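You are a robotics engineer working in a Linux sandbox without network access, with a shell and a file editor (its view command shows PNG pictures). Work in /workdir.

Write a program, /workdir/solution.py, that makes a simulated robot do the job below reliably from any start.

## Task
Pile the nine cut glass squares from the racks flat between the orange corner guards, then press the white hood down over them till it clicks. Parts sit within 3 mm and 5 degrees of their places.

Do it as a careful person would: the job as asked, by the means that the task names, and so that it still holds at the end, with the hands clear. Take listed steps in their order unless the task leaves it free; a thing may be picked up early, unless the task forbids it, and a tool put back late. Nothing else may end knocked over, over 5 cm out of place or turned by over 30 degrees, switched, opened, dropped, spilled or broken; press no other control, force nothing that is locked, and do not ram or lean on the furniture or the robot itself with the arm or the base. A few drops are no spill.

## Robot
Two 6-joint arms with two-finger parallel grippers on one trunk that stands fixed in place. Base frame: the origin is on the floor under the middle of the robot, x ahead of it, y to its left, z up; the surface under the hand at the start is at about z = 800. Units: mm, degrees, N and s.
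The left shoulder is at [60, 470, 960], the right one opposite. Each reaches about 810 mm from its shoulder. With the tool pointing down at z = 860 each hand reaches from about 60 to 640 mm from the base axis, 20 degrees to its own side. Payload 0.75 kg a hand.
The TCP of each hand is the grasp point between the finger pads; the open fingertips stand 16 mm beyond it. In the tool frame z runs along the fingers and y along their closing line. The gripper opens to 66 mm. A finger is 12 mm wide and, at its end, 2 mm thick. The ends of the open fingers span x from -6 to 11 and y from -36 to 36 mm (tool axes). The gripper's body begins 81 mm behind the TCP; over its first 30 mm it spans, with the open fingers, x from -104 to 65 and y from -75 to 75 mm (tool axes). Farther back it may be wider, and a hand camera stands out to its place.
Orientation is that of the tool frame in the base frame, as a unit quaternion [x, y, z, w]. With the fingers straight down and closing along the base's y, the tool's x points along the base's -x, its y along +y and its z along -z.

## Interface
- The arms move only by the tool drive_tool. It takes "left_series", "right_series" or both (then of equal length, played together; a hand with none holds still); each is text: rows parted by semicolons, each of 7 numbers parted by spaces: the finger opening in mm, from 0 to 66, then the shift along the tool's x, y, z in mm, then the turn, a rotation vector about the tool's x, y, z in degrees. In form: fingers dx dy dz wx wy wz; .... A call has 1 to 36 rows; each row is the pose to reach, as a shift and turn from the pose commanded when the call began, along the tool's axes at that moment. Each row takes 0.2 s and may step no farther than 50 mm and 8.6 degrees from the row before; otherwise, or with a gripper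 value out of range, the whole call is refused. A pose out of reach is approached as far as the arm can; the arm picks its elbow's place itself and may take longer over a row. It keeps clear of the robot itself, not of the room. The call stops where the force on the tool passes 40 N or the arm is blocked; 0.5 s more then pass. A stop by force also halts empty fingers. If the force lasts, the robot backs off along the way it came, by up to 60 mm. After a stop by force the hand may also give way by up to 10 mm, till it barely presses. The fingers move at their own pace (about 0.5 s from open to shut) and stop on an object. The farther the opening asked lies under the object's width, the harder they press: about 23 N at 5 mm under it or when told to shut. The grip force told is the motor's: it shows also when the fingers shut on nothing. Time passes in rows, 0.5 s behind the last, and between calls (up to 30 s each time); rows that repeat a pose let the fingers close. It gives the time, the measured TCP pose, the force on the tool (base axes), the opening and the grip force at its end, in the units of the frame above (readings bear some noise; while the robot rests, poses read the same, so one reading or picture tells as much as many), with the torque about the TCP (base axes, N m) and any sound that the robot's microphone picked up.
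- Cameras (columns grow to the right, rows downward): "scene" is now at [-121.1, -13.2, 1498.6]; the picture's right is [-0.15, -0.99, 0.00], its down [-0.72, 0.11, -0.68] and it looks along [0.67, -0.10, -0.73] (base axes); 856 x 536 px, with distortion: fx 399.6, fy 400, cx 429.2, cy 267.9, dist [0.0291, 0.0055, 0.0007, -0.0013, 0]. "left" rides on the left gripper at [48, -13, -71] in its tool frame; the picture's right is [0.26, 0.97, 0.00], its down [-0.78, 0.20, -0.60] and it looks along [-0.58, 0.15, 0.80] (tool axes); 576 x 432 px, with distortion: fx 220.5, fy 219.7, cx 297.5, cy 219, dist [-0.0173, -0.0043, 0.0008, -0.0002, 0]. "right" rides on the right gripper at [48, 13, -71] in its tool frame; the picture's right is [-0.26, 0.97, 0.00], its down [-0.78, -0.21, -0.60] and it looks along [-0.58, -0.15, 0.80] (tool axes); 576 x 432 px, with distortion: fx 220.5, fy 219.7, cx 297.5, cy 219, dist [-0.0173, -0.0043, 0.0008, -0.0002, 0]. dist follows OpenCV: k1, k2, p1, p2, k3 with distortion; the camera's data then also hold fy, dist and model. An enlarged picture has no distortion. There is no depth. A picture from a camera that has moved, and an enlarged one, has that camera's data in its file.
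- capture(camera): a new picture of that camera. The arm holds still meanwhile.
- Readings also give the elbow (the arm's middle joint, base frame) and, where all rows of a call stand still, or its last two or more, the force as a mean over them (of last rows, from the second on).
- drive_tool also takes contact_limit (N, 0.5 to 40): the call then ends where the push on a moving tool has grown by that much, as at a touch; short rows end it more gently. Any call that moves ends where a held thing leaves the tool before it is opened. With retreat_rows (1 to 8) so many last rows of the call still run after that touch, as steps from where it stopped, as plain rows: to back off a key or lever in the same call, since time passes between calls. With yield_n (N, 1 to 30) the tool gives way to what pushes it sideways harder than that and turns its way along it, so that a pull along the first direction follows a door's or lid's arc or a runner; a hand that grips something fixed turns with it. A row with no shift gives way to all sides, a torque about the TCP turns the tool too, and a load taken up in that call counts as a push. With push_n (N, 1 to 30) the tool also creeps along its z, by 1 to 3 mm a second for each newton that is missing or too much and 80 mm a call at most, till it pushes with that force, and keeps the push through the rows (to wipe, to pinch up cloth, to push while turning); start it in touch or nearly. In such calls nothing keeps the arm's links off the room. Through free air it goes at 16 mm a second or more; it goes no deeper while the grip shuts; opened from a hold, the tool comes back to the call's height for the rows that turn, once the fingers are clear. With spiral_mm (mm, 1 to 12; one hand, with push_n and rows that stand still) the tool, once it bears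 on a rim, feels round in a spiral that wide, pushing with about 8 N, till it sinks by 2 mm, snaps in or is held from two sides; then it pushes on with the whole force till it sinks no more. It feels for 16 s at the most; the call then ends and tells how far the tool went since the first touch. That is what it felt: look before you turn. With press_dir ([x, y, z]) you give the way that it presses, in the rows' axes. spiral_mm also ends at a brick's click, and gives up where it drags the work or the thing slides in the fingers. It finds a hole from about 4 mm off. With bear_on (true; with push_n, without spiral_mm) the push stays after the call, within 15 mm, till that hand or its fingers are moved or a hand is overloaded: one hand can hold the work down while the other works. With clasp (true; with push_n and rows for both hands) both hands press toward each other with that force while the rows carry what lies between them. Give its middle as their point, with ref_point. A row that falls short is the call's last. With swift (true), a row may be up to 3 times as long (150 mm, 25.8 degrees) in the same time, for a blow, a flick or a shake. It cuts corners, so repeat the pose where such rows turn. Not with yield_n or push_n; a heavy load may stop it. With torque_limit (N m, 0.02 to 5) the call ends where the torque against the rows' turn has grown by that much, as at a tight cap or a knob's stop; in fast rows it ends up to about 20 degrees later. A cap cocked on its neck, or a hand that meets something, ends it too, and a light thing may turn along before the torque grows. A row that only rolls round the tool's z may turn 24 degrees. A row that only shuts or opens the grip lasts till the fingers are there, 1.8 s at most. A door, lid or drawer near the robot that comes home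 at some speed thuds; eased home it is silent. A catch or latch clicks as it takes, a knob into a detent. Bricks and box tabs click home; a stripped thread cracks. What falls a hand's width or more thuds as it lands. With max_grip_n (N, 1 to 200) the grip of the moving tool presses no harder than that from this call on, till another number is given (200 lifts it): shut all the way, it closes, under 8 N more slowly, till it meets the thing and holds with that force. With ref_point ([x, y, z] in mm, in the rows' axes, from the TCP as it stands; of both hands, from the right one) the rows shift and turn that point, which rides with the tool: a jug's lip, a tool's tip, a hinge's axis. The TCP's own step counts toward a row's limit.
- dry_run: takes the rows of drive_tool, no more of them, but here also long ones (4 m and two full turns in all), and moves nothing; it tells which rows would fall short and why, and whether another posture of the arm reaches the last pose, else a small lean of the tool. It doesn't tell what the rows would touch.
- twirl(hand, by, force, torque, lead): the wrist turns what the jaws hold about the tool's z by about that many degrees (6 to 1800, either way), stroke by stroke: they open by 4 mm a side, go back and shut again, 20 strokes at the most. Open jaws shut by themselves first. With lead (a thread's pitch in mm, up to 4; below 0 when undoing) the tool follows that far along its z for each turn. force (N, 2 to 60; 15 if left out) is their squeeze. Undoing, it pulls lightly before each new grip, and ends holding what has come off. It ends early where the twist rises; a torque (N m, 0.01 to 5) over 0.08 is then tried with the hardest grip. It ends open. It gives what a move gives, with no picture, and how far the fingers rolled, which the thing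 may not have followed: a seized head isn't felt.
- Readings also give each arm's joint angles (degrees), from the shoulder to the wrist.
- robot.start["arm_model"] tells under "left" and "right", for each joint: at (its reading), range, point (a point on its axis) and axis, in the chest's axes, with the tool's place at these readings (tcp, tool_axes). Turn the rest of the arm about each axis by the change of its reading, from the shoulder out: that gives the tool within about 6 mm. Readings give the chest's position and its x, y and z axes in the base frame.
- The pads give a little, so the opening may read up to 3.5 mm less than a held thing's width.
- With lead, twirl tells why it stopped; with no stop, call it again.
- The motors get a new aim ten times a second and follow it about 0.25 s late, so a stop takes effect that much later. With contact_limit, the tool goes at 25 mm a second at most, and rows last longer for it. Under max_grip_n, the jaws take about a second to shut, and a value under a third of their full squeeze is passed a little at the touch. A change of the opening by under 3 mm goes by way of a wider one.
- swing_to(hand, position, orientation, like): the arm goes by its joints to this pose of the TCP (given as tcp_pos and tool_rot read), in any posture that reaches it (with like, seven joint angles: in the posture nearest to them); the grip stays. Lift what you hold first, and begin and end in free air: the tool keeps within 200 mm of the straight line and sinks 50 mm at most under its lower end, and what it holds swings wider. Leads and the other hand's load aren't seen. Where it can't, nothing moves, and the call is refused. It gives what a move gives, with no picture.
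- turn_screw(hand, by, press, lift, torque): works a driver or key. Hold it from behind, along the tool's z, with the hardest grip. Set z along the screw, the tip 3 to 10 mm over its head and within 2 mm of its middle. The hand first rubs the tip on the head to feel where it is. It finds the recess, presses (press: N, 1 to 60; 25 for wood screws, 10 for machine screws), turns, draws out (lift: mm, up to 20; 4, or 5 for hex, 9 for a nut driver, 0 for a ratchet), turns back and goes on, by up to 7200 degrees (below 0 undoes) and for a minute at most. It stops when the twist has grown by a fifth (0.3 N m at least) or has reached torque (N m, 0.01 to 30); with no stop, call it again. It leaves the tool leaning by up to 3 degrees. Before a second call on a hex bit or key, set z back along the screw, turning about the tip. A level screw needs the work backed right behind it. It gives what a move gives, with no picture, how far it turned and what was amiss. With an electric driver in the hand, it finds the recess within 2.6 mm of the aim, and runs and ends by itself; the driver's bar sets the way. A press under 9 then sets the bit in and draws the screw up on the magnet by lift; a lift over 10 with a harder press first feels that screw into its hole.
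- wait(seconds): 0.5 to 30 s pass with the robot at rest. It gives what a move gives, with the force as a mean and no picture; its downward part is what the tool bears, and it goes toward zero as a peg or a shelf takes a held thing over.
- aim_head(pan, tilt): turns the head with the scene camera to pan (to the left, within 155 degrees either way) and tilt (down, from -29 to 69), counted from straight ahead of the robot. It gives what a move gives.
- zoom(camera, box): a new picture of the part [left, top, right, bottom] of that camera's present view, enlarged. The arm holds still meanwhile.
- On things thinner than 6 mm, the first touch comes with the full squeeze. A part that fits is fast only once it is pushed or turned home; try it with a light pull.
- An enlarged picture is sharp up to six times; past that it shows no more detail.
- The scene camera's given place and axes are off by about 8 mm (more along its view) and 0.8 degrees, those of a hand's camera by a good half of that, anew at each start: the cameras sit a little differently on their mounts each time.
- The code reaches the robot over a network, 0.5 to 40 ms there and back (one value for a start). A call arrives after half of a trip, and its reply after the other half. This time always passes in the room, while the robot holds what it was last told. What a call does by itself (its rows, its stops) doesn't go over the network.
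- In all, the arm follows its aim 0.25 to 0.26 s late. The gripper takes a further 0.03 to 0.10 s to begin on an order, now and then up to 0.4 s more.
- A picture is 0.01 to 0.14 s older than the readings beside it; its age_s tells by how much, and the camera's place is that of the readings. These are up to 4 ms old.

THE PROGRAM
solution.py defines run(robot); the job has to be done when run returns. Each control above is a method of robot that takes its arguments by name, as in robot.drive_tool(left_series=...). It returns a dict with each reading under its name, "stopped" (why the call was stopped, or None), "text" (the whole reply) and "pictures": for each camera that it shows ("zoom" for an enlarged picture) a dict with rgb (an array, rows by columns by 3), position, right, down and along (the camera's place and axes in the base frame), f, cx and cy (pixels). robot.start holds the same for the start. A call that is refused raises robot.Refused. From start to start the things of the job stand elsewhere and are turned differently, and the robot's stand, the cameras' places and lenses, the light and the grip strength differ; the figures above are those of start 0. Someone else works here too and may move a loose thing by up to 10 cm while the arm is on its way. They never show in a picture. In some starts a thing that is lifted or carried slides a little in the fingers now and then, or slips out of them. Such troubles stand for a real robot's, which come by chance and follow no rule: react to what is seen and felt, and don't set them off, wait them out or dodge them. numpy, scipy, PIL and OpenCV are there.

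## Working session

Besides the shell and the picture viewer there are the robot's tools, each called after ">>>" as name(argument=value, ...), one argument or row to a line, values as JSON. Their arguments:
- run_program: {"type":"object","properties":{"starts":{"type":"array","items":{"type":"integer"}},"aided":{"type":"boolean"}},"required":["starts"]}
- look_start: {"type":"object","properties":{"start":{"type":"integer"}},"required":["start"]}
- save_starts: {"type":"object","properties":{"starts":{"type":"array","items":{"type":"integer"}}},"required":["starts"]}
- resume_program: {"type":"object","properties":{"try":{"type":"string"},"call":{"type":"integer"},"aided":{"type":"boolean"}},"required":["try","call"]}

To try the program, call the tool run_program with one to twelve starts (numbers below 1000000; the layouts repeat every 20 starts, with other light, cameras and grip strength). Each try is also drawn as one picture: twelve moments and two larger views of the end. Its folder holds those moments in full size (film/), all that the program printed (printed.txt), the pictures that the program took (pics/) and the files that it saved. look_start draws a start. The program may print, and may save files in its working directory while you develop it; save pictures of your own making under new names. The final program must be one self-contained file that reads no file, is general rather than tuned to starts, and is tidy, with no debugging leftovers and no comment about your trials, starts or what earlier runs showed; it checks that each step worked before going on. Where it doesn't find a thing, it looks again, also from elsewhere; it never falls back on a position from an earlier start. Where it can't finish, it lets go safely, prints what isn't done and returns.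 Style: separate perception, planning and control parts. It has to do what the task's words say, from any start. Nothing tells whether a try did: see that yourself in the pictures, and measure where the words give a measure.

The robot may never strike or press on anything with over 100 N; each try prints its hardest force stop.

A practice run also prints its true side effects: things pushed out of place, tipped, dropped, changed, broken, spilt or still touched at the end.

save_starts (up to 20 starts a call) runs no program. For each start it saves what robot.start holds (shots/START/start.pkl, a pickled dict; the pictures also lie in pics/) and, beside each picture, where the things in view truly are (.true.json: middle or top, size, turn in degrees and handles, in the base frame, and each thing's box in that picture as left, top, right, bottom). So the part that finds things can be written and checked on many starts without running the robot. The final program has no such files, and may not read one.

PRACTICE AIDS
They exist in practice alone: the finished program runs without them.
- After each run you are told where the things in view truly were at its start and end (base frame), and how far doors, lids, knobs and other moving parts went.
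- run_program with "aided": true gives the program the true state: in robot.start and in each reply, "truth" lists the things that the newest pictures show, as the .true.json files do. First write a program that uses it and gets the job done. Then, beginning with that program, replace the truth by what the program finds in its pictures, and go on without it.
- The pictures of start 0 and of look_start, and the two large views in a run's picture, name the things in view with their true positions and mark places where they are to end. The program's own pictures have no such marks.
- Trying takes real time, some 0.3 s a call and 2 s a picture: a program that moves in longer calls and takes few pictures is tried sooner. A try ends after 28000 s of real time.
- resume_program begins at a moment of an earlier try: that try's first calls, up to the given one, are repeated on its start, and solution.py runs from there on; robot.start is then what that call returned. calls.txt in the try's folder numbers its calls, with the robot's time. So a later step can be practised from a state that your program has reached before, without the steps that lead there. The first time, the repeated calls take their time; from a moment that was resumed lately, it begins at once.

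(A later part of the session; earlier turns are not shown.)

```bash
cd /workdir && cat src/a_geometry.py src/b_perception.py
```

```text
"""Pile nine glass squares between the corner guards and press the hood over them.

The file has four parts: shapes and dimensions, perception, planning, control.
Lengths are in mm and angles in degrees; a pose is a 4 x 4 matrix.
"""
import itertools
from collections import namedtuple

import cv2
import numpy as np
from scipy.spatial import ConvexHull
from scipy.spatial.transform import Rotation

# =============================================================================
# Shapes and dimensions
# =============================================================================

UP = np.array([0.0, 0.0, 1.0])


def pose(rotation=None, position=(0, 0, 0)):
    matrix = np.eye(4)
    if rotation is not None:
        matrix[:3, :3] = rotation
    matrix[:3, 3] = position
    return matrix


def shift(x=0.0, y=0.0, z=0.0):
    return pose(position=(x, y, z))


def turn(axis, angle):
    """The pose (or poses) that turn by an angle about the axis 'x', 'y' or 'z'."""
    i, j = {"x": (1, 2), "y": (2, 0), "z": (0, 1)}[axis]
    c, s = np.cos(np.radians(angle)), np.sin(np.radians(angle))
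    matrix = np.tile(np.eye(4), (*np.shape(angle), 1, 1))
    matrix[..., i, i], matrix[..., i, j], matrix[..., j, i], matrix[..., j, j] = c, -s, s, c
    return matrix


def inverse(matrix):
    rotation = matrix[:3, :3].T
    return pose(rotation, -rotation @ matrix[:3, 3])


def apply(matrix, points):
    return np.asarray(points, float) @ matrix[:3, :3].T + matrix[:3, 3]


def to_step(matrix):
    """A pose as six numbers: the shift and the rotation vector."""
    return np.r_[matrix[:3, 3], Rotation.from_matrix(matrix[:3, :3]).as_rotvec(degrees=True)]


def from_step(step):
    step = np.asarray(step, float)
    return pose(Rotation.from_rotvec(step[3:], degrees=True).as_matrix(), step[:3])


def gap(a, b):
    """Distance and angle between two poses."""
    step = to_step(inverse(a) @ b)
    return np.linalg.norm(step[:3]), np.linalg.norm(step[3:])


def tool_reading(reply, hand):
    return pose(Rotation.from_quat(reply[hand + "_tool_rot"]).as_matrix(), reply[hand + "_tcp_pos"])


def heading(matrix):
    return np.degrees(np.arctan2(matrix[1, 0], matrix[0, 0]))


def unit(vectors):
    return vectors / (np.linalg.norm(vectors, axis=-1, keepdims=True) + 1e-12)


def line(start, end, count=12):
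    """Poses on the straight way from one pose to another, without the first."""
    spin = Rotation.from_matrix(start[:3, :3].T @ end[:3, :3]).as_rotvec()
    return np.array([pose(start[:3, :3] @ Rotation.from_rotvec(share * spin).as_matrix(),
                          start[:3, 3] + share * (end[:3, 3] - start[:3, 3]))
                     for share in np.arange(1, count + 1) / count])


class Solid:
    """A convex body, given by its corners."""

    def __init__(self, corners):
        self.corners = np.asarray(corners, float)
        hull = ConvexHull(self.corners)
        self.planes = hull.equations
        edges = [(*np.delete(hull.simplices[face], k), face, other)
                 for face, others in enumerate(hull.neighbors) for k, other in enumerate(others)
                 if face < other and self.planes[face, :3] @ self.planes[other, :3] < 0.999]
        self.edges = np.array(edges)

    def moved(self, placed):
        return Solid(apply(placed, self.corners))

    def seen_edges(self, eye, creases):
        """The end points of the outline as seen from the eye, with the creases within it if asked."""
        front = self.planes[:, :3] @ eye + self.planes[:, 3] > 0
        a, b = front[self.edges[:, 2]], front[self.edges[:, 3]]
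        return self.corners[self.edges[(a | b) if creases else (a != b), :2]]

    def along_edges(self, spacing):
        """The corners, and points between them on every edge."""
        ends = self.corners[self.edges[:, :2]]
        return np.vstack([self.corners] + [np.linspace(a, b, int(np.linalg.norm(b - a) / spacing) + 2)[1:-1]
                                           for a, b in ends])

    def meets(self, eye, points, reach):
        """Whether the rays from the eye meet the body within reach times their way to the points."""
        rate = (points - eye) @ self.planes[:, :3].T
        cross = -(self.planes[:, :3] @ eye + self.planes[:, 3]) / np.where(rate == 0, 1e-9, rate)
        enter = np.where(rate < 0, cross, 0).max(axis=1)
        leave = np.where(rate >= 0, cross, reach).min(axis=1)
        return enter < np.minimum(leave, reach)


def box(x, y, z):
    return Solid(list(itertools.product(x, y, z)))


def both(half):
    return -half, half


BOARD_Z = 809.0

# A pane's frame: origin in the middle of its upper edge face, x along that edge, z down the pane.
PANE_SIDE, PANE_THICK, PANE_COUNT = 109.0, 5.0, 9
ARRIS = 0.75                                        # the bevel round its green edge faces
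LOWER_CORNERS = [(x, 0, PANE_SIDE) for x in both(PANE_SIDE / 2)]
FLAT = pose([[0, 0, 1], [1, 0, 0], [0, 1, 0]])      # a pane on its back, its upper edge toward -x

# The board's frame: origin in the middle of its top, x away from the robot, z up.
PANE_TOP, RACK_TOP = 117.0, 28.0
RACKS = {"left": [(x, 200.0) for x in (-90.0, -54.0, -18.0, 18.0, 54.0, 90.0)],
         "right": [(x, -200.0) for x in (-116.0, -80.0, -44.0)]}

# The base's frame: origin in the middle of its underside, z up.
PLINTH_HALF, PLINTH_TOP = 71.0, 32.0
GUARD_FOOT, GUARD_TOP = 42.5, 98.0
GUARD_INNER, GUARD_OUTER, GUARD_END = 56.0, 60.0, 41.3
PAD_TOP = 45.0

# The hood's frame: origin in the middle of its rim, z up.
HOOD_HALF, HOOD_TOP, KNOB_TOP, KNOB_RADIUS = 63.5, 69.5, 91.5, 15.0
STRIPE = (22.0, 34.0)

# The tool's frame: origin at the TCP, z along the fingers, y along their closing line.
FINGER_TIP, FINGER_MIDDLE, WIDE_OPEN = 16.0, 2.0, 66.0
# Sections through a finger: z, the span in x, and the span outward from half the opening.
FINGER_WEDGE = ((FINGER_TIP, (-2.0, 7.9), (0.0, 1.4)), (-30.0, (-17.3, 17.3), (3.9, 20.6)))
FINGER_ROOT = ((-30.0, (-17.3, 19.0), (3.9, 21.0)), (-42.0, (-21.0, 27.0), (5.0, 25.0)),
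               (-55.0, (-24.0, 29.0), (6.0, 27.0)), (-81.0, (-20.0, 22.0), (6.0, 28.0)))

GRIPPER_BODY = (((-22, 36), both(75), (-111, -81)), ((-104, -22), both(25), (-125, -81)),
                ((32, 65), both(30), (-100, -71)))


class Kinematics:
    """One arm's six joints: waist, shoulder, elbow, forearm roll, wrist pitch and wrist roll."""

    MOVING = [0, 1, 3, 4, 5, 6]

    def __init__(self, start, hand):
        model = start["arm_model"][hand]
        shoulder, elbow, wrist = np.array(model["point"], float)[[1, 3, 5]]
        self.root = pose(np.transpose(start["chest axes"]), start["chest position"]) @ shift(*shoulder)
        self.sense = model["axis"][0][2]
        self.upper, self.fore = np.linalg.norm(elbow - shoulder), np.linalg.norm(wrist - elbow)
        self.hand = np.linalg.norm(model["tcp"] - wrist)
        self.crook = np.degrees(np.arccos((elbow - shoulder)[2] / self.upper)) - model["at"][1]
        self.limits = np.array(model["range"], float)[self.MOVING]

    def links(self, joints):
        """The poses of the forearm (at the wrist) and of the tool."""
        q = np.moveaxis(np.asarray(joints, float), -1, 0)
        forearm = (self.root @ turn("z", self.sense * q[0]) @ turn("y", q[1] + self.crook) @ shift(z=self.upper)
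                   @ turn("y", q[2] - self.crook) @ shift(z=self.fore) @ turn("z", self.sense * q[3]))
        return forearm, forearm @ turn("y", q[4]) @ turn("z", self.sense * q[5]) @ shift(z=self.hand)

    def tool(self, joints):
        return self.links(joints)[1]

    def solve(self, tools):
        """The joints for these poses, with the elbow up and the wrist unflipped; NaN beyond reach."""
        local = inverse(self.root) @ np.asarray(tools) @ shift(z=-self.hand)
        x, y, z = np.moveaxis(local[..., :3, 3], -1, 0)
        far = np.sqrt(x * x + y * y + z * z)
        with np.errstate(invalid="ignore"):
            lift = np.degrees(np.arccos((self.upper ** 2 + far ** 2 - self.fore ** 2) / (2 * self.upper * far)))
            bend = np.degrees(np.arccos((far ** 2 - self.upper ** 2 - self.fore ** 2) / (2 * self.upper * self.fore)))
        waist, lean = np.degrees(np.arctan2(y, x)), np.degrees(np.arctan2(np.hypot(x, y), z)) - lift
        wrist = turn("y", -lean - bend) @ turn("z", -waist) @ local
        roll, pitch, spin = np.degrees([np.arctan2(wrist[..., 1, 2], wrist[..., 0, 2]),
                                        np.arccos(np.clip(wrist[..., 2, 2], -1, 1)),
                                        np.arctan2(wrist[..., 2, 1], -wrist[..., 2, 0])])
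        return np.stack([self.sense * waist, lean - self.crook, bend + self.crook,
                         self.sense * roll, pitch, self.sense * spin], axis=-1)

    def slack(self, joints):
        """How far these postures keep from the joints' limits, full stretch and a straight wrist."""
        joints = np.asarray(joints)
        to_limits = np.minimum(joints - self.limits[:, 0], self.limits[:, 1] - joints).min(axis=-1)
        slack = np.minimum(to_limits, np.minimum(0.5 * (joints[..., 2] - self.crook - 10), joints[..., 4] - 12))
        return np.nan_to_num(slack, nan=-99.0)
# =============================================================================
# Perception
# =============================================================================

# How the inside of an edge differs from its outside.
ORANGE, GREEN, PALE, ANY = range(4)

Part = namedtuple("Part", "solid cue creases keep", defaults=(False, None))
Model = namedtuple("Model", "parts opaque pivot", defaults=((), None))
Edges = namedtuple("Edges", "point along outward cue part")


class Fit(namedtuple("Fit", "pose step doubt found sought")):
    """A model's pose in the camera's frame; found and sought count the edge points of each part."""

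    @property
    def support(self):
        return self.found.sum() / max(self.sought.sum(), 1)

    @property
    def clear(self):
        """Whether the picture shows the thing beyond doubt."""
        return self.found.sum() >= 0.54 * self.sought.sum() + 10

    @property
    def contrary(self):
        """Whether the thing's place is in view and the thing is not there."""
        return self.support < 0.35 and self.sought.sum() >= 20


def tones(rgb):
    """Layers of redness, lightness and orange; the last makes up for glare, which bleaches orange."""
    red, green, blue = cv2.split(cv2.GaussianBlur(rgb, (0, 0), 0.6))
    ramp = lambda value, low, high: np.clip((value - low) / (high - low), 0, 1)
    glare = ramp(red, 230, 250) * ramp(green, 130, 230) * ramp(red - blue, 30, 70)
    return np.dstack([(red - green) / (red + green + 16),
                      0.4 * np.log(cv2.GaussianBlur(rgb.min(axis=2), (0, 0), 0.6) + 25),
                      1.5 * (red - green) / (np.maximum(red - blue, 0) + 200) + 0.3 * glare])


class Picture:
    """A camera's picture with its lens, and a mask of what is in the way."""

    def __init__(self, shot):
        self.rgb = np.asarray(shot["rgb"], np.float32)
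        self.size = np.array(self.rgb.shape[1::-1])
        self.focal = np.array([shot["f"], shot.get("fy", shot["f"])], float)
        self.centre = np.array([shot["cx"], shot["cy"]], float)
        self.dist = np.array(shot.get("dist", np.zeros(5)), float)
        axes = np.column_stack([shot["right"], shot["down"], shot["along"]])
        self.pose = pose(Rotation.from_matrix(axes).as_matrix(), shot["position"])
        self.clear = np.ones(self.rgb.shape[:2], np.uint8)
        self.tone = tones(self.rgb)
        self._slopes = {}

    def project(self, points):
        """Pixels of points given in the camera's frame."""
        depth = np.maximum(points[..., 2], 5.0)
        x, y = points[..., 0] / depth, points[..., 1] / depth
        if self.dist.any():
            k1, k2, p1, p2, k3 = self.dist
            r2 = np.minimum(x * x + y * y, 4.0)
            radial = 1 + r2 * (k1 + r2 * (k2 + r2 * k3))
            x, y = (x * radial + 2 * p1 * x * y + p2 * (r2 + 2 * x * x),
                    y * radial + p1 * (r2 + 2 * y * y) + 2 * p2 * x * y)
        return np.stack([x, y], axis=-1) * self.focal + self.centre

    def cover(self, solids, placed, margin=3):
        """Mask out these bodies; placed is their pose in the camera's frame."""
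        for solid in solids:
            ends = apply(placed, solid.corners[solid.edges[:, :2]])
            points = np.linspace(ends[:, 0], ends[:, 1], 8).reshape(-1, 3)
            points = points[points[:, 2] > 6]
            if len(points) > 2:
                outline = cv2.convexHull(np.clip(self.project(points), -2e4, 2e4).astype(np.int32))
                cv2.fillConvexPoly(self.clear, outline, 0)
                cv2.polylines(self.clear, [outline], True, 0, 2 * margin)
        self._slopes.clear()

    def lookup(self, layer, pixels):
        """A layer's values at these pixels, and zero outside the picture."""
        x, y = np.rint(pixels[..., 0]).astype(int), np.rint(pixels[..., 1]).astype(int)
        inside = (x > 1) & (x < self.size[0] - 2) & (y > 1) & (y < self.size[1] - 2)
        values = layer[np.where(inside, y, 0), np.where(inside, x, 0)]
        return values * (inside if values.ndim == inside.ndim else inside[..., None])

    def slopes(self, blur):
        """The steps in each tone along x and y, at this blur."""
        if blur not in self._slopes:
            tone = cv2.GaussianBlur(self.tone, (0, 0), blur)
            steps = np.dstack([np.gradient(tone, axis=1), np.gradient(tone, axis=0)])
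            self._slopes[blur] = steps * (2.5 * blur * self.clear[..., None]).astype(np.float32)
        return self._slopes[blur]


def edge_strength(steps, cue):
    """How well outward steps in the tones agree with each edge's cue."""
    red, light, orange = np.moveaxis(steps, -1, 0)
    return np.select([cue == ORANGE, cue == GREEN, cue == PALE], [-orange, red, -red], np.hypot(red, light))


def model_edges(model, picture, placed, spacing):
    """Points on the model's edges that show when it has this pose in the camera's frame."""
    eye = inverse(placed)[:3, 3]
    pixel = lambda points: np.linalg.norm(points - eye, axis=-1) / picture.focal[0]
    found = []
    for index, part in enumerate(model.parts):
        ends = part.solid.seen_edges(eye, part.creases)
        seen = picture.project(apply(placed, ends))
        length = np.minimum(np.linalg.norm(seen[:, 1] - seen[:, 0], axis=1), 900)
        count = np.where(length > 3.5, np.maximum((length - 3) // spacing, 1), 0).astype(int)
        which = np.repeat(np.arange(len(ends)), count)
        share = (np.arange(count.sum()) - np.repeat(np.cumsum(count) - count, count) + 1) / (count[which] + 1)
        a, b = ends[which, 0], ends[which, 1]
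        weight = share * pixel(a) / (share * pixel(a) + (1 - share) * pixel(b))
        point = a + (b - a) * weight[:, None]
        outward = unit(np.cross(b - a, point - eye))
        outward *= np.sign(np.sum(outward * (point - part.solid.corners.mean(axis=0)), axis=1))[:, None]
< truncated lines 330-431 >
...ture, at, normal, edges.cue, reach)
            moves = np.column_stack([
                np.sum((picture.project(apply(self.placed(step + 0.01 * axis), edges.point)) - at) * normal, axis=1)
                for axis in np.eye(6)]) / 0.01
            trust = np.where(strength > self.FAINT, strength / (strength + 0.06), 0) / self.PIXEL_NOISE ** 2
            change = np.zeros(6)
            near = np.clip(self.MODEL_ERROR * picture.focal[0] / apply(self.placed(step), edges.point)[:, 2].mean(), 1.2, 2.0)
            for scale in np.linspace(reach, max(reach / 4, near), 6):
                weight = trust / (1 + ((offset - moves @ change) / scale) ** 2) ** 2
                normal_matrix = moves.T @ (moves * weight[:, None]) + self.prior
                change = np.linalg.solve(normal_matrix, moves.T @ (weight * offset) - self.prior @ step)
            step = step + change
        agree = (trust > 0) & (np.abs(offset - moves @ change) < near)
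        self.last = edges, at, normal, offset, agree, weight
        return Fit(self.placed(step), step, np.linalg.inv(normal_matrix),
                   np.bincount(edges.part[agree], minlength=parts), np.bincount(edges.part, minlength=parts))

    def best(self, tries):
        fits = [self.refine(step) for step in [np.zeros(6), *(self.candidates(tries) if tries else [])]]
        return max(fits, key=lambda fit: fit.found.sum() * fit.support - self.surprise(fit.step))


def middle_of(model):
    """The point about which a model is turned: its pivot if it has one."""
    middles = [part.solid.corners.mean(axis=0) for part in model.parts]
    return shift(*(np.mean(middles, axis=0) if model.pivot is None else model.pivot))


def tries_for(doubt):
    """The wider the doubt about a place, the more guesses are followed up."""
    return int(np.clip(np.sqrt(np.trace(doubt[:3, :3])) / 3, 1, 8))


def spread(*deviations):
    """The covariance of independent errors."""
    return np.diag(np.square(np.hstack(deviations), dtype=float))


# ---- Models of the things ----------------------------------------------------

def guard_legs():
    section = [(GUARD_INNER, GUARD_FOOT), (GUARD_OUTER, GUARD_FOOT), (GUARD_OUTER, GUARD_TOP),
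               (GUARD_OUTER - 0.8, GUARD_TOP), (GUARD_INNER, GUARD_TOP - 6.5)]
    return [Solid(apply(turn("z", angle), [(x, side * y, z) for x, z in section for y in (GUARD_END, x)]))
            for angle in (0, 90, 180, 270) for side in (1, -1)]


def pile_top(count):
    return PAD_TOP + PANE_THICK * count


def base_model(count):
    """The guards, with so many panes between them."""
    pile = box(both(GUARD_INNER - 0.7), both(GUARD_INNER - 0.7), (0, pile_top(count)))
    return Model([Part(leg, ORANGE) for leg in guard_legs()], [pile])


def pile_model(count, eye):
    """The top of so many panes in the base's frame: its far edges, and the near ones above the green edge faces."""
    half = PANE_SIDE / 2
    face = lambda sunk: box(both(half), both(half), pile_top(count) - sunk + np.array(both(0.01)))
    facing = lambda p: np.sum(np.trunc(p / (half - 0.01))[:, :2] * unit(eye - p)[:, :2], axis=1)
    return Model([Part(face(ARRIS / 2), GREEN, False, lambda p: facing(p) < -0.1),
                  Part(face(2 * ARRIS), PALE, False, lambda p: facing(p) > 0.3)], guard_legs())


def finger_wedge(side, opening):
    return Solid([(x, side * (opening / 2 + y), z) for z, xs, ys in FINGER_WEDGE for x in xs for y in ys])


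def finger_bodies(side, opening):
    """One whole finger with its slide, as convex pieces in the tool's frame."""
    return [Solid([(x, side * (opening / 2 + y), z) for z, xs, ys in sections for x in xs for y in ys])
            for sections in (FINGER_WEDGE, FINGER_ROOT)]


def finger_model(opening):
    return Model([Part(finger_wedge(side, opening), ANY, True, lambda p: p[:, 2] > -24) for side in (-1, 1)])


def pane_body():
    half = np.array([PANE_SIDE, PANE_THICK, PANE_SIDE]) / 2
    return Solid([sign * (half - ARRIS * (1 - face)) + (0, 0, PANE_SIDE / 2)
                  for sign in itertools.product((-1, 1), repeat=3) for face in np.eye(3)])


def pane_strip(placed):
    """A pane's green upper edge face."""
    return box(both(PANE_SIDE / 2 - ARRIS / 2), both(PANE_THICK / 2 - ARRIS), (-0.01, 0)).moved(placed)


def pane_in_slot(slot):
    return shift(*slot, PANE_TOP) @ turn("y", 90) @ FLAT


def pane_model(held, opening, showing=PANE_SIDE):
    """A pane that lies at about this pose between the fingers, and shows so far down from its upper edge."""
    fingers = [body.moved(inverse(held)) for side in (-1, 1) for body in finger_bodies(side, opening)]
    at_ends = lambda p: np.abs(p[:, 0]) > PANE_SIDE / 2 - ARRIS - 0.01
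    in_view = lambda p: (at_ends(p) | (p[:, 2] > 1)) & (p[:, 2] < showing + 0.1)
    return Model([Part(pane_strip(np.eye(4)), GREEN, False, lambda p: ~at_ends(p)), Part(pane_body(), ANY, False, in_view)],
                 fingers, apply(inverse(held), (FINGER_MIDDLE, 0, FINGER_TIP / 2)))


def pane_rims(slots):
    """The upper edges and the ends of the panes in these slots, in the board's frame."""
    half, thick = PANE_SIDE / 2, both(PANE_THICK / 2)
    rims = [box(both(half), thick, (0, 1))] + [box((x - 0.5, x + 0.5), thick, (0, PANE_TOP - RACK_TOP)) for x in both(half)]
    return [rim.moved(pane_in_slot(slot)) for slot in slots for rim in rims]


def rack_model(slots):
    """The upper edges of the panes in these slots, in the board's frame."""
    return Model([Part(pane_strip(pane_in_slot(slot)), GREEN) for slot in slots])


def hood_body():
    return box(both(HOOD_HALF), both(HOOD_HALF), (0, HOOD_TOP))


def hood_model():
    body = hood_body()
    knob = Solid([(KNOB_RADIUS * np.cos(a), KNOB_RADIUS * np.sin(a), z)
                  for a in np.arange(8) * np.pi / 4 for z in (HOOD_TOP, KNOB_TOP)])
    face = [(HOOD_HALF + d, y, z) for d in (0.01, 0.02) for y in both(HOOD_HALF - 1) for z in STRIPE]
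    along = lambda p: np.abs(p[:, 2] - np.mean(STRIPE)) > 0.49 * (STRIPE[1] - STRIPE[0])
    stripes = [Part(Solid(apply(turn("z", angle), face)), ORANGE, False, along) for angle in (0, 90, 180, 270)]
    return Model([Part(body, ANY, True, lambda p: p[:, 2] > 1), *stripes], [body, knob])


# The doubts about a load's pose: in a firm grip, after a slide straight down, and after any slide.
PANE_GRIP = spread(0.7, 0.2, 0.3, 1, 0.3, 0.4), spread(1.5, 0.2, 7, 1, 0.7, 0.4), spread(14, 0.2, 8, 1, 10, 0.4)
HOOD_GRIP = spread(2, 2, 2, 2, 2, 2), spread(4, 4, 7, 2, 2, 4), spread(9, 9, 6, 9, 9, 12)


# ---- Keeping track -----------------------------------------------------------

class Belief:
    """A Kalman filter over named groups of numbers: the robot's errors and the places of the things."""

    def __init__(self):
        self.values, self.doubt, self.groups = np.zeros(0), np.zeros((0, 0)), {}

    def __getitem__(self, name):
        return self.values[self.groups[name]]

    def put(self, name, values, doubt):
        """Begin a group, or begin it anew."""
        if name not in self.groups:
            self.groups[name] = slice(len(self.values), len(self.values) + len(values))
            self.values, self.doubt = np.pad(self.values, (0, len(values))), np.pad(self.doubt, (0, len(values)))
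        group = self.groups[name]
        self.doubt[group, :] = self.doubt[:, group] = 0
        self.values[group], self.doubt[group, group] = values, doubt

    def loosen(self, name, doubt):
        self.doubt[self.groups[name], self.groups[name]] += doubt

    def place(self, name):
        """The pose of a thing that stands on the board."""
        x, y, yaw = self[name]
        return shift(x, y, self["level"][0]) @ turn("z", yaw)

    def observe(self, picture, model, expect, slop):
        """Fit a model where expect() puts it in the camera's frame, and learn from the fit if it is clear."""
        middle = middle_of(model)
        back, slopes = inverse(expect() @ middle), []
        for nudge in 0.01 * np.eye(len(self.values)):
            self.values += nudge
            slopes.append(to_step(back @ expect() @ middle) / 0.01)
            self.values -= nudge
        slopes = np.transpose(slopes)
        doubt = slopes @ self.doubt @ slopes.T + slop
        fit = Search(picture, model, expect(), doubt).best(tries_for(doubt))
        if fit.clear:
            gain = self.doubt @ slopes.T @ np.linalg.inv(doubt)
            self.values += gain @ fit.step
            self.doubt -= gain @ (doubt - fit.doubt) @ gain.T
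        return fit


class Camera:
    """Takes pictures, and finds things in them."""

    SLOP = spread(0.5, 0.5, 0.7, 0.25, 0.25, 0.2)

    def __init__(self, robot, belief, name, mount_doubt):
        self.robot, self.belief, self.name = robot, belief, name
        self.whole = Picture(robot.start["pictures"][name])
        belief.put((name, "mount"), np.zeros(6), mount_doubt)

    def pose(self, picture):
        """Where the camera truly was."""
        return picture.pose @ from_step(self.belief[self.name, "mount"])

    def capture(self):
        self.whole = Picture(self.robot.capture(camera=self.name)["pictures"][self.name])
        return self.whole

    def zoom(self, points, pad=0.08):
        """An enlarged picture of these points; the camera must stand as for the last capture."""
        size = self.whole.size
        pixels = np.clip(self.whole.project(apply(inverse(self.pose(self.whole)), points)), 0, size)
        low, high = pixels.min(axis=0), pixels.max(axis=0)
        part = size * np.clip(np.max((high - low) / size) * (1 + 2 * pad), 1 / 6, 1)
        corner = np.clip((low + high - part) / 2, 0, size - part)
        window = [int(round(value)) for value in (*corner, *(corner + part))]
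        return Picture(self.robot.zoom(camera=self.name, box=window)["pictures"]["zoom"])

    def sight(self, picture, name, model):
        """Find a thing near its believed place, and update the belief."""
        return self.belief.observe(picture, model, lambda: inverse(self.pose(picture)) @ self.belief.place(name), self.SLOP)

    def find(self, picture, model, expected, doubt, tries=3):
        """The fit of a model near a pose, with its pose in the robot's frame."""
        fit = Search(picture, model, inverse(self.pose(picture)) @ expected, doubt).best(tries)
        return fit._replace(pose=self.pose(picture) @ fit.pose)


class SceneCamera(Camera):
    def __init__(self, robot, belief):
        super().__init__(robot, belief, "scene", spread(7, 7, 12, 0.8, 0.8, 0.8))

    def aim(self, pan, tilt):
        self.robot.aim_head(pan=pan, tilt=tilt)
        self.capture()

    def hide(self, picture, *groups):
        """Mask bodies; each group is some bodies and their pose in the robot's frame."""
        for solids, placed in groups:
            picture.cover(solids, inverse(self.pose(picture)) @ placed, 6)
        return picture

    def scan(self, picture, name, model, centre, xs, ys, yaws):
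        """Seek a thing at any of these offsets and turns from a pose; tell whether it was found."""
        steps = np.array([(x, y, 0) for x in xs for y in ys], float)
        guesses = []
        for yaw in yaws:
            search = Search(picture, model, inverse(self.pose(picture)) @ centre @ turn("z", yaw), 1e12 * np.eye(6))
            rating = search.rate(np.pad(apply(turn("z", -yaw), steps), ((0, 0), (0, 3))), *search.sample(), 4.0)
            guesses += [(rating[k], *steps[k, :2], yaw) for k in np.argsort(-rating)[:20]]
        taken, fits = [], []
        for _, x, y, yaw in sorted(guesses, reverse=True):
            if len(taken) < 8 and all(np.hypot(x - a, y - b) > 20 or abs(yaw - c) > 3 for a, b, c in taken):
                taken.append((x, y, yaw))
                fits.append(self.find(picture, model, centre @ shift(x, y) @ turn("z", yaw), spread(8, 8, 8, 1, 1, 3), 1))
        best = max(fits, key=lambda fit: fit.found.sum() * fit.support)
        return best.clear and self.adopt(picture, name, model, best).clear

    def adopt(self, picture, name, model, fit):
        """Believe a thing on the board's level, in the line of sight of this fit."""
        middle = middle_of(model)[:3, 3]
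        eye, seen = self.pose(picture)[:3, 3], apply(fit.pose, middle)
        seen = eye + (seen - eye) * (self.belief["level"][0] + middle[2] - eye[2]) / (seen[2] - eye[2])
        x, y, _ = seen - apply(turn("z", heading(fit.pose)), middle)
        self.belief.put(name, (x, y, heading(fit.pose)), spread(20, 20, 3))
        return self.sight(picture, name, model)


class HandCamera(Camera):
    """A gripper's camera. Its true place on the gripper is found from how the fingers show in it."""

    def __init__(self, robot, belief, hand):
        super().__init__(robot, belief, hand, spread(4, 4, 5, 0.45, 0.45, 0.45))
        self.kinematics = Kinematics(robot.start, hand)
        self.given = inverse(tool_reading(robot.start, hand)) @ self.whole.pose
        belief.put((hand, "joints"), np.zeros(6), spread(1.5, 1.2, 1.2, 3.0, 2.5, 2.5))

    @property
    def mount(self):
        return self.given @ from_step(self.belief[self.name, "mount"])

    def tool(self, picture):
        joints = self.kinematics.solve(picture.pose @ inverse(self.given))
        return self.kinematics.tool(joints + self.belief[self.name, "joints"])

    def pose(self, picture):
        return self.tool(picture) @ self.mount

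    def calibrate(self, picture, opening):
        return self.belief.observe(picture, finger_model(opening), lambda: inverse(self.mount),
                                   spread(0.3, 0.3, 0.4, 0.2, 0.2, 0.2))

    def hide(self, picture, opening, solids=()):
        """Mask the fingers, and these bodies in the tool's frame."""
        fingers = [body for side in (-1, 1) for body in finger_bodies(side, opening)]
        picture.cover(fingers + list(solids), inverse(self.mount))
        return picture

    def sight(self, picture, name, model):
        self.belief.loosen((self.name, "joints"), spread([0.04] * 6))
        return super().sight(picture, name, model)

    def find_held(self, picture, model, expected, doubt):
        """The fit of something between the fingers, with its pose in the tool's frame."""
        fit = Search(picture, model, inverse(self.mount) @ expected, doubt).best(tries_for(doubt))
        return fit._replace(pose=self.mount @ fit.pose)

    def follow_load(self, picture, model, gripped, doubts):
        """The fit of a load near the pose it was gripped in, and whether it has slid."""
        firm, *slid = (self.find_held(picture, model, gripped, doubt) for doubt in doubts)
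        fit = firm
        for other, margin in zip(slid, (0.0, 0.1)):
            if other.support >= fit.support + margin and np.greater(gap(other.pose, fit.pose), (3.5, 2.5)).any():
                fit = other
        return fit, fit is not firm


def outline(placed, half, top):
    """The corners of an upright square thing."""
    return apply(placed, box(both(half), both(half), (0, top)).corners)
```

```bash
cd /workdir && sed -n 112,225p src/b_perception.py
```

```text
        which = np.repeat(np.arange(len(ends)), count)
        share = (np.arange(count.sum()) - np.repeat(np.cumsum(count) - count, count) + 1) / (count[which] + 1)
        a, b = ends[which, 0], ends[which, 1]
        weight = share * pixel(a) / (share * pixel(a) + (1 - share) * pixel(b))
        point = a + (b - a) * weight[:, None]
        outward = unit(np.cross(b - a, point - eye))
        outward *= np.sign(np.sum(outward * (point - part.solid.corners.mean(axis=0)), axis=1))[:, None]
        keep = np.ones(len(point), bool) if part.keep is None else part.keep(point)
        found.append([v[keep] for v in (point, unit(b - a), outward, np.full(len(point), part.cue),
                                        np.full(len(point), index))])
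    edges = Edges(*map(np.concatenate, zip(*found)))
    beside = edges.point + edges.outward * (2.0 * pixel(edges.point))[:, None]
    keep = np.ones(len(beside), bool)
    for part in model.parts:
        if part.cue in (ORANGE, GREEN):
            keep &= ~((edges.cue == part.cue) & part.solid.meets(eye, beside, 9.0))
    for solid in model.opaque:
        keep &= ~solid.meets(eye, edges.point, 0.999)
    return Edges(*(values[keep] for values in edges))


def edge_pixels(edges, picture, placed):
    """Where the edges lie in the picture, and their outward normals there."""
    at, ahead, out = (picture.project(apply(placed, edges.point + 0.1 * way))
                      for way in (0, edges.along, edges.outward))
    normal = unit(ahead - at)[:, ::-1] * (1, -1)
    return at, normal * np.sign(np.sum(normal * (out - at), axis=1))[:, None]


def measure_edges(picture, at, normal, cue, reach):
    """For each edge point, the way along its normal to the likeliest edge, and that edge's strength."""
    way = np.arange(-reach - 1.5, reach + 1.6, 0.5)
    profile = 0
    for aside in (-1, 0, 1):
        grid = (at + aside * normal[:, ::-1] * (1, -1))[:, None] + normal[:, None] * way[:, None]
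        profile = profile + cv2.remap(picture.tone, grid.astype(np.float32), None, cv2.INTER_LINEAR,
                                      borderMode=cv2.BORDER_REPLICATE) / 3
    strength = edge_strength(profile[:, 4:] - profile[:, :-4], cue[:, None])
    before, middle, after, way = strength[:, :-2], strength[:, 1:-1], strength[:, 2:], way[3:-3]
    peaks = np.where((middle >= before) & (middle > after), np.maximum(middle, 0), 0)
    best = np.argmax(np.sqrt(peaks) / (1 + (way / reach) ** 2), axis=1)
    before, middle, after, peak = (v[np.arange(len(at)), best] for v in (before, middle, after, peaks))
    nudge = np.clip(0.5 * (before - after) / np.minimum(before - 2 * middle + after, -1e-6), -0.5, 0.5)
    return way[best] + 0.5 * nudge, peak


class Search:
    """Finds a model in a picture, near the pose in the camera's frame at which it is expected.

    The model is moved by a step of six numbers about its middle; doubt is the covariance of that step.
    """

    FAINT, PIXEL_NOISE, MODEL_ERROR = 0.025, 2.0, 0.7

    def __init__(self, picture, model, expected, doubt):
        self.picture, self.model = picture, model
        self.outer, self.inner = expected @ middle_of(model), inverse(middle_of(model))
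        self.doubt, self.prior = doubt, np.linalg.inv(doubt)

    def placed(self, step):
        return self.outer @ from_step(step) @ self.inner

    def surprise(self, steps):
        return np.sum(steps @ self.prior * steps, axis=-1)

    def sample(self):
        """A few of the model's edge points, and their normals in the picture."""
        edges = model_edges(self.model, self.picture, self.placed(np.zeros(6)), 4)
        at, normal = edge_pixels(edges, self.picture, self.placed(np.zeros(6)))
        near = np.flatnonzero(np.all((at > -60) & (at < self.picture.size + 60), axis=1))
        chosen = near[np.linspace(0, len(near) - 1, min(len(near), 140)).astype(int)]
        return Edges(*(values[chosen] for values in edges)), normal[chosen]

    def rate(self, steps, edges, normal, blur):
        """The mean edge strength under the model for many steps at once."""
        turns = Rotation.from_rotvec(steps[:, 3:], degrees=True).as_matrix()
        points = apply(self.inner, edges.point) @ turns.transpose(0, 2, 1) + steps[:, None, :3]
        slopes = self.picture.lookup(self.picture.slopes(blur), self.picture.project(apply(self.outer, points)))
        outward = slopes[..., :3] * normal[:, :1] + slopes[..., 3:] * normal[:, 1:]
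        strength = np.maximum(edge_strength(outward, edges.cue), 0)
        return np.mean(strength / (strength + 0.12), axis=1) * (1 - 0.003 * self.surprise(steps))

    def candidates(self, count):
        """Likely steps, by a random search from coarse to fine."""
        edges, normal = self.sample()
        if len(normal) < 8:
            return []
        random = np.random.default_rng(0)
        draw = lambda *shape: random.normal(size=(*shape, 6)) @ np.linalg.cholesky(self.doubt).T
        steps = 1.3 * draw(1500 * count)
        steps = steps[np.argsort(-self.rate(steps, edges, normal, 4.0))[:4 * count]]
        for blur, scale in ((4.0, 0.4), (2.5, 0.25), (2.5, 0.15), (1.5, 0.08)):
            trials = steps[:, None] + scale * draw(len(steps), 80)
            trials[:, 0] = steps
            rating = self.rate(trials.reshape(-1, 6), edges, normal, blur).reshape(len(steps), -1)
            steps = trials[np.arange(len(steps)), rating.argmax(axis=1)]
        return steps[np.argsort(-rating.max(axis=1))[:count]]

    def refine(self, step, reaches=(8, 6, 4, 3, 3)):
        """Robust least squares on the edges near the model's."""
        picture, parts = self.picture, len(self.model.parts)
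        for reach in reaches:
            edges = model_edges(self.model, picture, self.placed(step), 4)
            at, normal = edge_pixels(edges, picture, self.placed(step))
            shown = picture.lookup(picture.clear, at) > 0
            if shown.sum() < 8:
                return Fit(self.placed(step), step, self.doubt, np.zeros(parts, int), np.zeros(parts, int))
            edges, at, normal = Edges(*(values[shown] for values in edges)), at[shown], normal[shown]
            offset, strength = measure_edges(picture, at, normal, edges.cue, reach)
            moves = np.column_stack([
                np.sum((picture.project(apply(self.placed(step + 0.01 * axis), edges.point)) - at) * normal, axis=1)
                for axis in np.eye(6)]) / 0.01
            trust = np.where(strength > self.FAINT, strength / (strength + 0.06), 0) / self.PIXEL_NOISE ** 2
            change = np.zeros(6)
```

```bash
cd /workdir && cat src/c_planning.py
```

```text
# =============================================================================
# Planning
# =============================================================================

def gripper_points(opening):
    solids = [solid for side in (-1, 1) for solid in finger_bodies(side, opening)]
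    return np.vstack([solid.along_edges(25) for solid in solids + [box(*spans) for spans in GRIPPER_BODY]])


def carrying(solid, held, opening):
    """Points on the gripper and on what it holds, in the tool's frame."""
    return np.vstack([gripper_points(opening), apply(held, solid.along_edges(25))])


class Room:
    """Where the things are believed to stand, and how far the job has got."""

    def __init__(self, belief):
        self.belief = belief
        self.racked = {rack: list(slots) for rack, slots in RACKS.items()}
        self.piled = 0
        self.hood_is = "aside"      # then "carried", then "on"
        self.failed = []            # plans that went wrong

    board = property(lambda self: self.belief.place("board"))
    base = property(lambda self: self.belief.place("base"))
    hood = property(lambda self: self.base @ shift(z=PLINTH_TOP) if self.hood_is == "on" else self.belief.place("hood"))

    slots = property(lambda self: [slot for rack in self.racked.values() for slot in rack])

    def dislike(self, plan):
        return 12 * self.failed.count(plan)

    def obstacles(self):
        """Boxes by name, each as a pose and its spans."""
        found = {"table": (np.eye(4), both(2000), both(2000), (0, BOARD_Z)),
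                 "stock": (self.board, (172, 400), (150, 400), (0, 172)),
                 "leaflet": (self.board @ shift(178) @ turn("y", 22), (0, 200), (-320, 220), (0, 290)),
                 "plinth": (self.base, both(PLINTH_HALF), both(PLINTH_HALF), (0, pile_top(self.piled)))}
        for angle in (0, 90, 180, 270):
            found["guard", angle] = (self.base @ turn("z", angle), (GUARD_END, GUARD_OUTER),
                                     (GUARD_END, GUARD_OUTER), (0, GUARD_TOP))
        if self.hood_is != "carried":
            found["hood"] = (self.hood, both(HOOD_HALF), both(HOOD_HALF), (0, HOOD_TOP))
            found["knob"] = (self.hood, both(KNOB_RADIUS), both(KNOB_RADIUS), (0, KNOB_TOP))
        for rack, slots in RACKS.items():
            (first, y), (last, _) = slots[0], slots[-1]
            found["rack", rack] = (self.board, (first - 25, last + 25), (y - 60, y + 60), (0, RACK_TOP))
            for x, y in self.racked[rack]:
                found["pane", (x, y)] = (self.board @ shift(x, y), both(PANE_THICK / 2), both(PANE_SIDE / 2), (0, PANE_TOP))
        return found

    def clearance(self, kinematics, joints, points, skip=()):
        """The least gap of the arm, and of these points on its tool, to the things not skipped."""
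        forearm, tool = kinematics.links(joints)
        place = lambda poses, local: local @ np.swapaxes(poses[..., :3, :3], -1, -2) + poses[..., None, :3, 3]
        balls = [place(tool, np.outer((-135, -170), UP)), place(forearm, np.outer(-np.arange(0, 301, 50), UP))]
        centres = np.concatenate([place(tool, points), *balls], axis=-2)
        radii = np.r_[np.zeros(len(points)), np.full(centres.shape[-2] - len(points), 45.0)]
        least = np.inf
        for name, (placed, *spans) in self.obstacles().items():
            if name in skip or name[0] in skip:
                continue
            low, high = np.transpose(spans)
            beyond = np.abs(apply(inverse(placed), centres) - (low + high) / 2) - (high - low) / 2
            gaps = np.linalg.norm(np.maximum(beyond, 0), axis=-1) + np.minimum(beyond.max(axis=-1), 0)
            least = np.minimum(least, (gaps - radii).min(axis=-1))
        return least


def plan_route(room, kinematics, start, goal, points, margin=25.0):
    """Postures from one to another through free air: directly, or by way of a third. None if there is no way."""
    needed = min(margin, room.clearance(kinematics, np.array([start, goal]), points).min() - 2)
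    random = np.random.default_rng(0)
    share = np.linspace(0, 1, 25)[:, None]
    for spread in np.r_[0, np.linspace(3, 40, 200)]:
        bulge = spread * random.normal(size=6) * (0.5, 1, 1, 1, 1, 0.5)
        route = start + share * (goal - start) + 4 * share * (1 - share) * bulge
        if (kinematics.slack(route).min() >= min(3, kinematics.slack(route[[0, -1]]).min())
                and room.clearance(kinematics, route, points).min() >= needed):
            return route
    return None


def pane_leaning(tilt, height, gap=0.0):
    """A pane in the base's frame that leans back from the guards at +x, its lowest edge at this height."""
    ahead = GUARD_INNER - PANE_THICK * np.sin(np.radians(tilt)) - gap
    return shift(ahead, 0, height) @ turn("y", tilt) @ FLAT @ shift(0, PANE_THICK / 2, -PANE_SIDE)


def grip_depth(held):
    """How far the fingertips reach down a pane that has this pose in the tool's frame."""
    return apply(inverse(held), [(x, 0, FINGER_TIP) for x in FINGER_WEDGE[0][1]])[:, 2].max()


class Pick(namedtuple("Pick", "slot flip lean drift")):
    """A pinch on a pane's upper edge. The tool leans in the pane's plane, and drifts to the robot as it lifts."""

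    OPENING, DEPTH = 24.0, 20.0

    @property
    def held(self):
        """The pane in the tool's frame."""
        leaning = turn("y", -self.lean)
        return leaning @ shift(z=grip_depth(leaning) - self.DEPTH)

    def way(self, board):
        """The pane's poses from its slot to above the rack."""
        return np.array([board @ shift(-self.drift * share, 0, height) @ pane_in_slot(self.slot) @ turn("z", self.flip)
                         for share, height in ((0, 0), (0, 40), (0.5, 95), (1, 150))])

    def tool(self, board, back=0.0):
        return self.way(board)[0] @ inverse(self.held) @ shift(z=-back)

    def key_poses(self, board):
        return np.array([self.tool(board, 110), self.tool(board, 50), *self.way(board) @ inverse(self.held)])


class Lay(namedtuple("Lay", "side flip tilt")):
    """A pane is stood against the two far guards, let go, and eased down on the lower finger.

    The poses are the tool's, for a base at this pose and a pane that lies at held in the tool's frame.
    """

    ABOVE, ENTRY = 140.0, GUARD_TOP + 8      # heights of the pane's lowest edge on the way in
    GAP = 7.0                                # it keeps off the far guards as it goes down, or it would wedge
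    SLIDE = 5.0                              # its upper edge slides this far down the finger as the jaws open

    def ways_aside(self, base):
        """Shifts to try if the pane is held up on the guards."""
        return [(0, 3, 0), (0, -3, 0), (-3, 5, 0), (-3, -5, 0)] @ (base @ turn("z", self.side))[:3, :3].T

    def release_depth(self, floor):
        """The grip's depth that leaves the pane's edge below the guards' tops when the fingertip is on the floor."""
        return min(self.SLIDE + (GUARD_TOP - 6 - floor) / np.sin(np.radians(self.tilt)), Pick.DEPTH)

    def around(self, base, held, pane):
        return base @ turn("z", self.side) @ pane @ turn("z", self.flip) @ inverse(held)

    def holding(self, base, held, height, gap):
        return self.around(base, held, pane_leaning(self.tilt, height, gap))

    def viewing(self, base, held, camera):
        """A pose from which the camera at this place on the tool sees all four guards beside the pane."""
        below = -1 if self.flip == 0 else 1
        spot = (-10, 80 * below, 190) if below * camera[1] > 0 else (12, 108 * below, 190)
        tool = self.holding(base, held, 0, 0)
        tool = shift(*(apply(base, (0, 0, 70)) - apply(tool, spot))) @ tool
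        lowest = apply(inverse(base) @ tool @ held, (0, 0, PANE_SIDE))[2]
        return shift(z=shortfall(lowest, self.ABOVE + 10)) @ tool

    def reaching(self, base, held, places):
        """With the jaws wide open: the lower fingertip at these places, each given ahead of the middle and up."""
        to_pane = turn("y", self.tilt) @ FLAT @ shift(0, WIDE_OPEN / 2, -grip_depth(held))
        return np.array([self.around(base, held, shift(x, 0, z) @ to_pane) for x, z in places])

    def lowering(self, base, held, floor):
        """Down along the arc of the pane's near edge, till the fingertip is on the floor.

        On a high pile the finger also pushes the pane up to the far guards, or it would land on the near ones.
        """
        tilt = np.radians(self.tilt)
        to_tip = max(grip_depth(held) - self.SLIDE, 4) * np.array([np.cos(tilt), -np.sin(tilt)])
        angles = np.linspace(tilt - np.arcsin((WIDE_OPEN - PANE_THICK) / 2 / PANE_SIDE), np.arcsin(-to_tip[1] / PANE_SIDE), 12)
        gaps = np.linspace(2, np.interp(GUARD_TOP - floor, (13, 33), (-2, 2)), len(angles))
        edges = [apply(pane_leaning(angle, floor, gap), (0, -PANE_THICK / 2, 0))[::2]
                 for angle, gap in zip(np.degrees(angles), gaps)]
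        return self.reaching(base, held, edges + to_tip)

    def leaving(self, base, held, floor):
        """Out from under the pane, and up. By a high pile the finger dips too, so that no pane can ride out on it."""
        out, low = (-82, GUARD_TOP - 23) if floor > GUARD_TOP - 20 else (-64, floor)
        return self.reaching(base, held, [(-GUARD_INNER - 1, floor), (-64, low), (out, low), (out, low + 90)])

    def reseating(self, base, held, floor):
        """Under the edge of a pane that lies on the near guards, forward with it, and down."""
        under, ahead = GUARD_TOP - 5, -52 + 5 / np.tan(np.radians(self.tilt))
        return self.reaching(base, held, [(-82, under + 60), (-82, under), (ahead, under), (ahead, floor)])

    def key_poses(self, base, held, floor, camera):
        shut = [self.holding(base, held, height, gap) for height, gap in ((self.ABOVE, self.GAP), (self.ENTRY, self.GAP), (floor, 0))]
        return np.array([self.viewing(base, held, camera), *shut, *self.lowering(base, held, floor)[[5, -1]],
                         *self.leaving(base, held, floor)[2:]])


def shortfall(value, wanted):
    return max(wanted - value, 0.0)


def rate_picks(room, kinematics, slot):
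    """The feasible pinches on a pane, each with its cost and its last posture."""
    fingers = gripper_points(Pick.OPENING)
    for flip, lean, drift in itertools.product((0, 180), (0, -15, 15, -30, 30, -45, 45), (0, 70)):
        pick = Pick(slot, flip, lean, drift)
        joints = kinematics.solve(pick.key_poses(room.board))
        slack = kinematics.slack(joints).min()
        if slack < 2 or np.abs(np.diff(joints, axis=0)).max() > 60:
            continue
        skip = [("pane", slot)]
        clearance = min(room.clearance(kinematics, joints[:3], fingers, skip).min(),
                        room.clearance(kinematics, joints[3:], carrying(pane_body(), pick.held, PANE_THICK), skip).min())
        if clearance > 6:
            cost = 2 * shortfall(slack, 16) + abs(lean) / 3 + drift / 35 + shortfall(clearance, 10)
            yield cost + room.dislike(pick), pick, joints[-1]


def rate_lays(room, kinematics, held, camera):
    """The feasible ways to lay a pane that is held so, each with its cost and its first posture."""
    shut, wide = carrying(pane_body(), held, PANE_THICK), gripper_points(WIDE_OPEN)
    for side, flip, tilt in itertools.product((0, 90, 180, 270), (0, 180), (26, 32, 38, 45, 52, 60, 66, 72)):
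        lay = Lay(side, flip, tilt)
        joints = kinematics.solve(lay.key_poses(room.base, held, pile_top(room.piled), camera))
        slack = kinematics.slack(joints).min()
        if slack < 2 or np.abs(np.diff(joints, axis=0)).max() > 60:
            continue
        clearance = min(room.clearance(kinematics, joints[:4], shut, ("plinth", "guard")).min(),
                        room.clearance(kinematics, joints[3:], wide, ("plinth",)).min())
        if clearance > 6:
            cost = 2 * shortfall(slack, 16) + abs(tilt - 60) / 3 + 1.5 * shortfall(clearance, 18)
            yield cost + room.dislike(lay), lay, joints[0]


def plan_lay(room, kinematics, camera, held, joints):
    """The best way to lay a pane that is held so, from this posture; None if there is none."""
    plans = [(cost + np.abs(above - joints).max() / 40, lay) for cost, lay, above in rate_lays(room, kinematics, held, camera)]
    return min(plans)[1] if plans else None


def plan_pane(room, kinematics, camera, slot):
    """The best pick and lay of one pane by one arm, with their cost; None if there is none."""
    lays, plans = {}, []
    for cost, pick, lifted in rate_picks(room, kinematics, slot):
        if pick.lean not in lays:
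            lays[pick.lean] = list(rate_lays(room, kinematics, pick.held, camera))
        plans += [(cost + more + np.abs(above - lifted).max() / 40, pick, lay) for more, lay, above in lays[pick.lean]]
    return min(plans, default=None)


class Cover(namedtuple("Cover", "yaw tilt side")):
    """A grip on the hood's knob, and the turn with which the hood goes on the base."""

    ABOVE, ENTRY = GUARD_TOP + 30, GUARD_TOP + 8      # heights of the rim on the way in

    @staticmethod
    def ways_aside(base):
        """Shifts to try if the hood is held up on the guards."""
        return [(x, y, 0) for x in both(2.5) for y in both(2.5)] @ base[:3, :3].T

    @property
    def held(self):
        """The hood in the tool's frame; the fingertips keep just above its top."""
        tips = FINGER_TIP * np.cos(np.radians(self.tilt)) + 8 * abs(np.sin(np.radians(self.tilt)))
        return shift(FINGER_MIDDLE) @ turn("y", 180 - self.tilt) @ turn("z", -self.yaw) @ shift(z=-HOOD_TOP - 3 - tips)

    def tool(self, hood, up=0.0, back=0.0):
        return hood @ shift(z=up) @ inverse(self.held) @ shift(z=-back)

    def holding(self, base, held, height):
        return base @ turn("z", self.side) @ shift(z=height) @ inverse(held)

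    def viewing(self, placed):
        """A pose from which the camera sees all of the hood or the base, clear of the fingers."""
        return self.tool(placed, 20, 70)

    def taking(self, hood):
        return np.array([self.viewing(hood), self.tool(hood, 15, 25), self.tool(hood), self.tool(hood, self.ABOVE)])

    def setting(self, base):
        hood = base @ turn("z", self.side)
        return np.array([self.viewing(hood @ shift(z=20)), self.tool(hood, self.ABOVE), self.tool(hood, PLINTH_TOP),
                         self.tool(hood, PLINTH_TOP - 30)])


def plan_hood(room, kinematics):
    """The best way for one arm to put the hood on, with its cost; None if there is none."""
    tilts = (0, -15, 15, -30, 30, -40, 40, -50, 50, -60, 60)
    covers = [Cover(*choice) for choice in itertools.product(range(0, 360, 15), tilts, (0, 90, 180, 270))]
    hood, base = room.hood, room.base
    joints = kinematics.solve([np.vstack([cover.taking(hood), cover.setting(base)]) for cover in covers])
    slack = kinematics.slack(joints).min(axis=1)
    turns = np.abs(np.diff(joints, axis=1)).max(axis=(1, 2))
    plans, gripper = [], gripper_points(WIDE_OPEN)
    for k in np.flatnonzero((slack > 2) & (turns < 120)):
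        cost = 2 * shortfall(slack[k], 16) + abs(covers[k].tilt) / 2 + turns[k] / 40 + room.dislike(covers[k])
        if not plans or cost < min(plans)[0]:
            clearance = min(room.clearance(kinematics, joints[k, :-1], gripper, ("hood", "knob")).min(),
                            room.clearance(kinematics, joints[k, 2], gripper[gripper[:, 2] < -60]))
            if clearance > 6:
                plans.append((cost + shortfall(clearance, 18), covers[k]))
    return min(plans, default=None)
```

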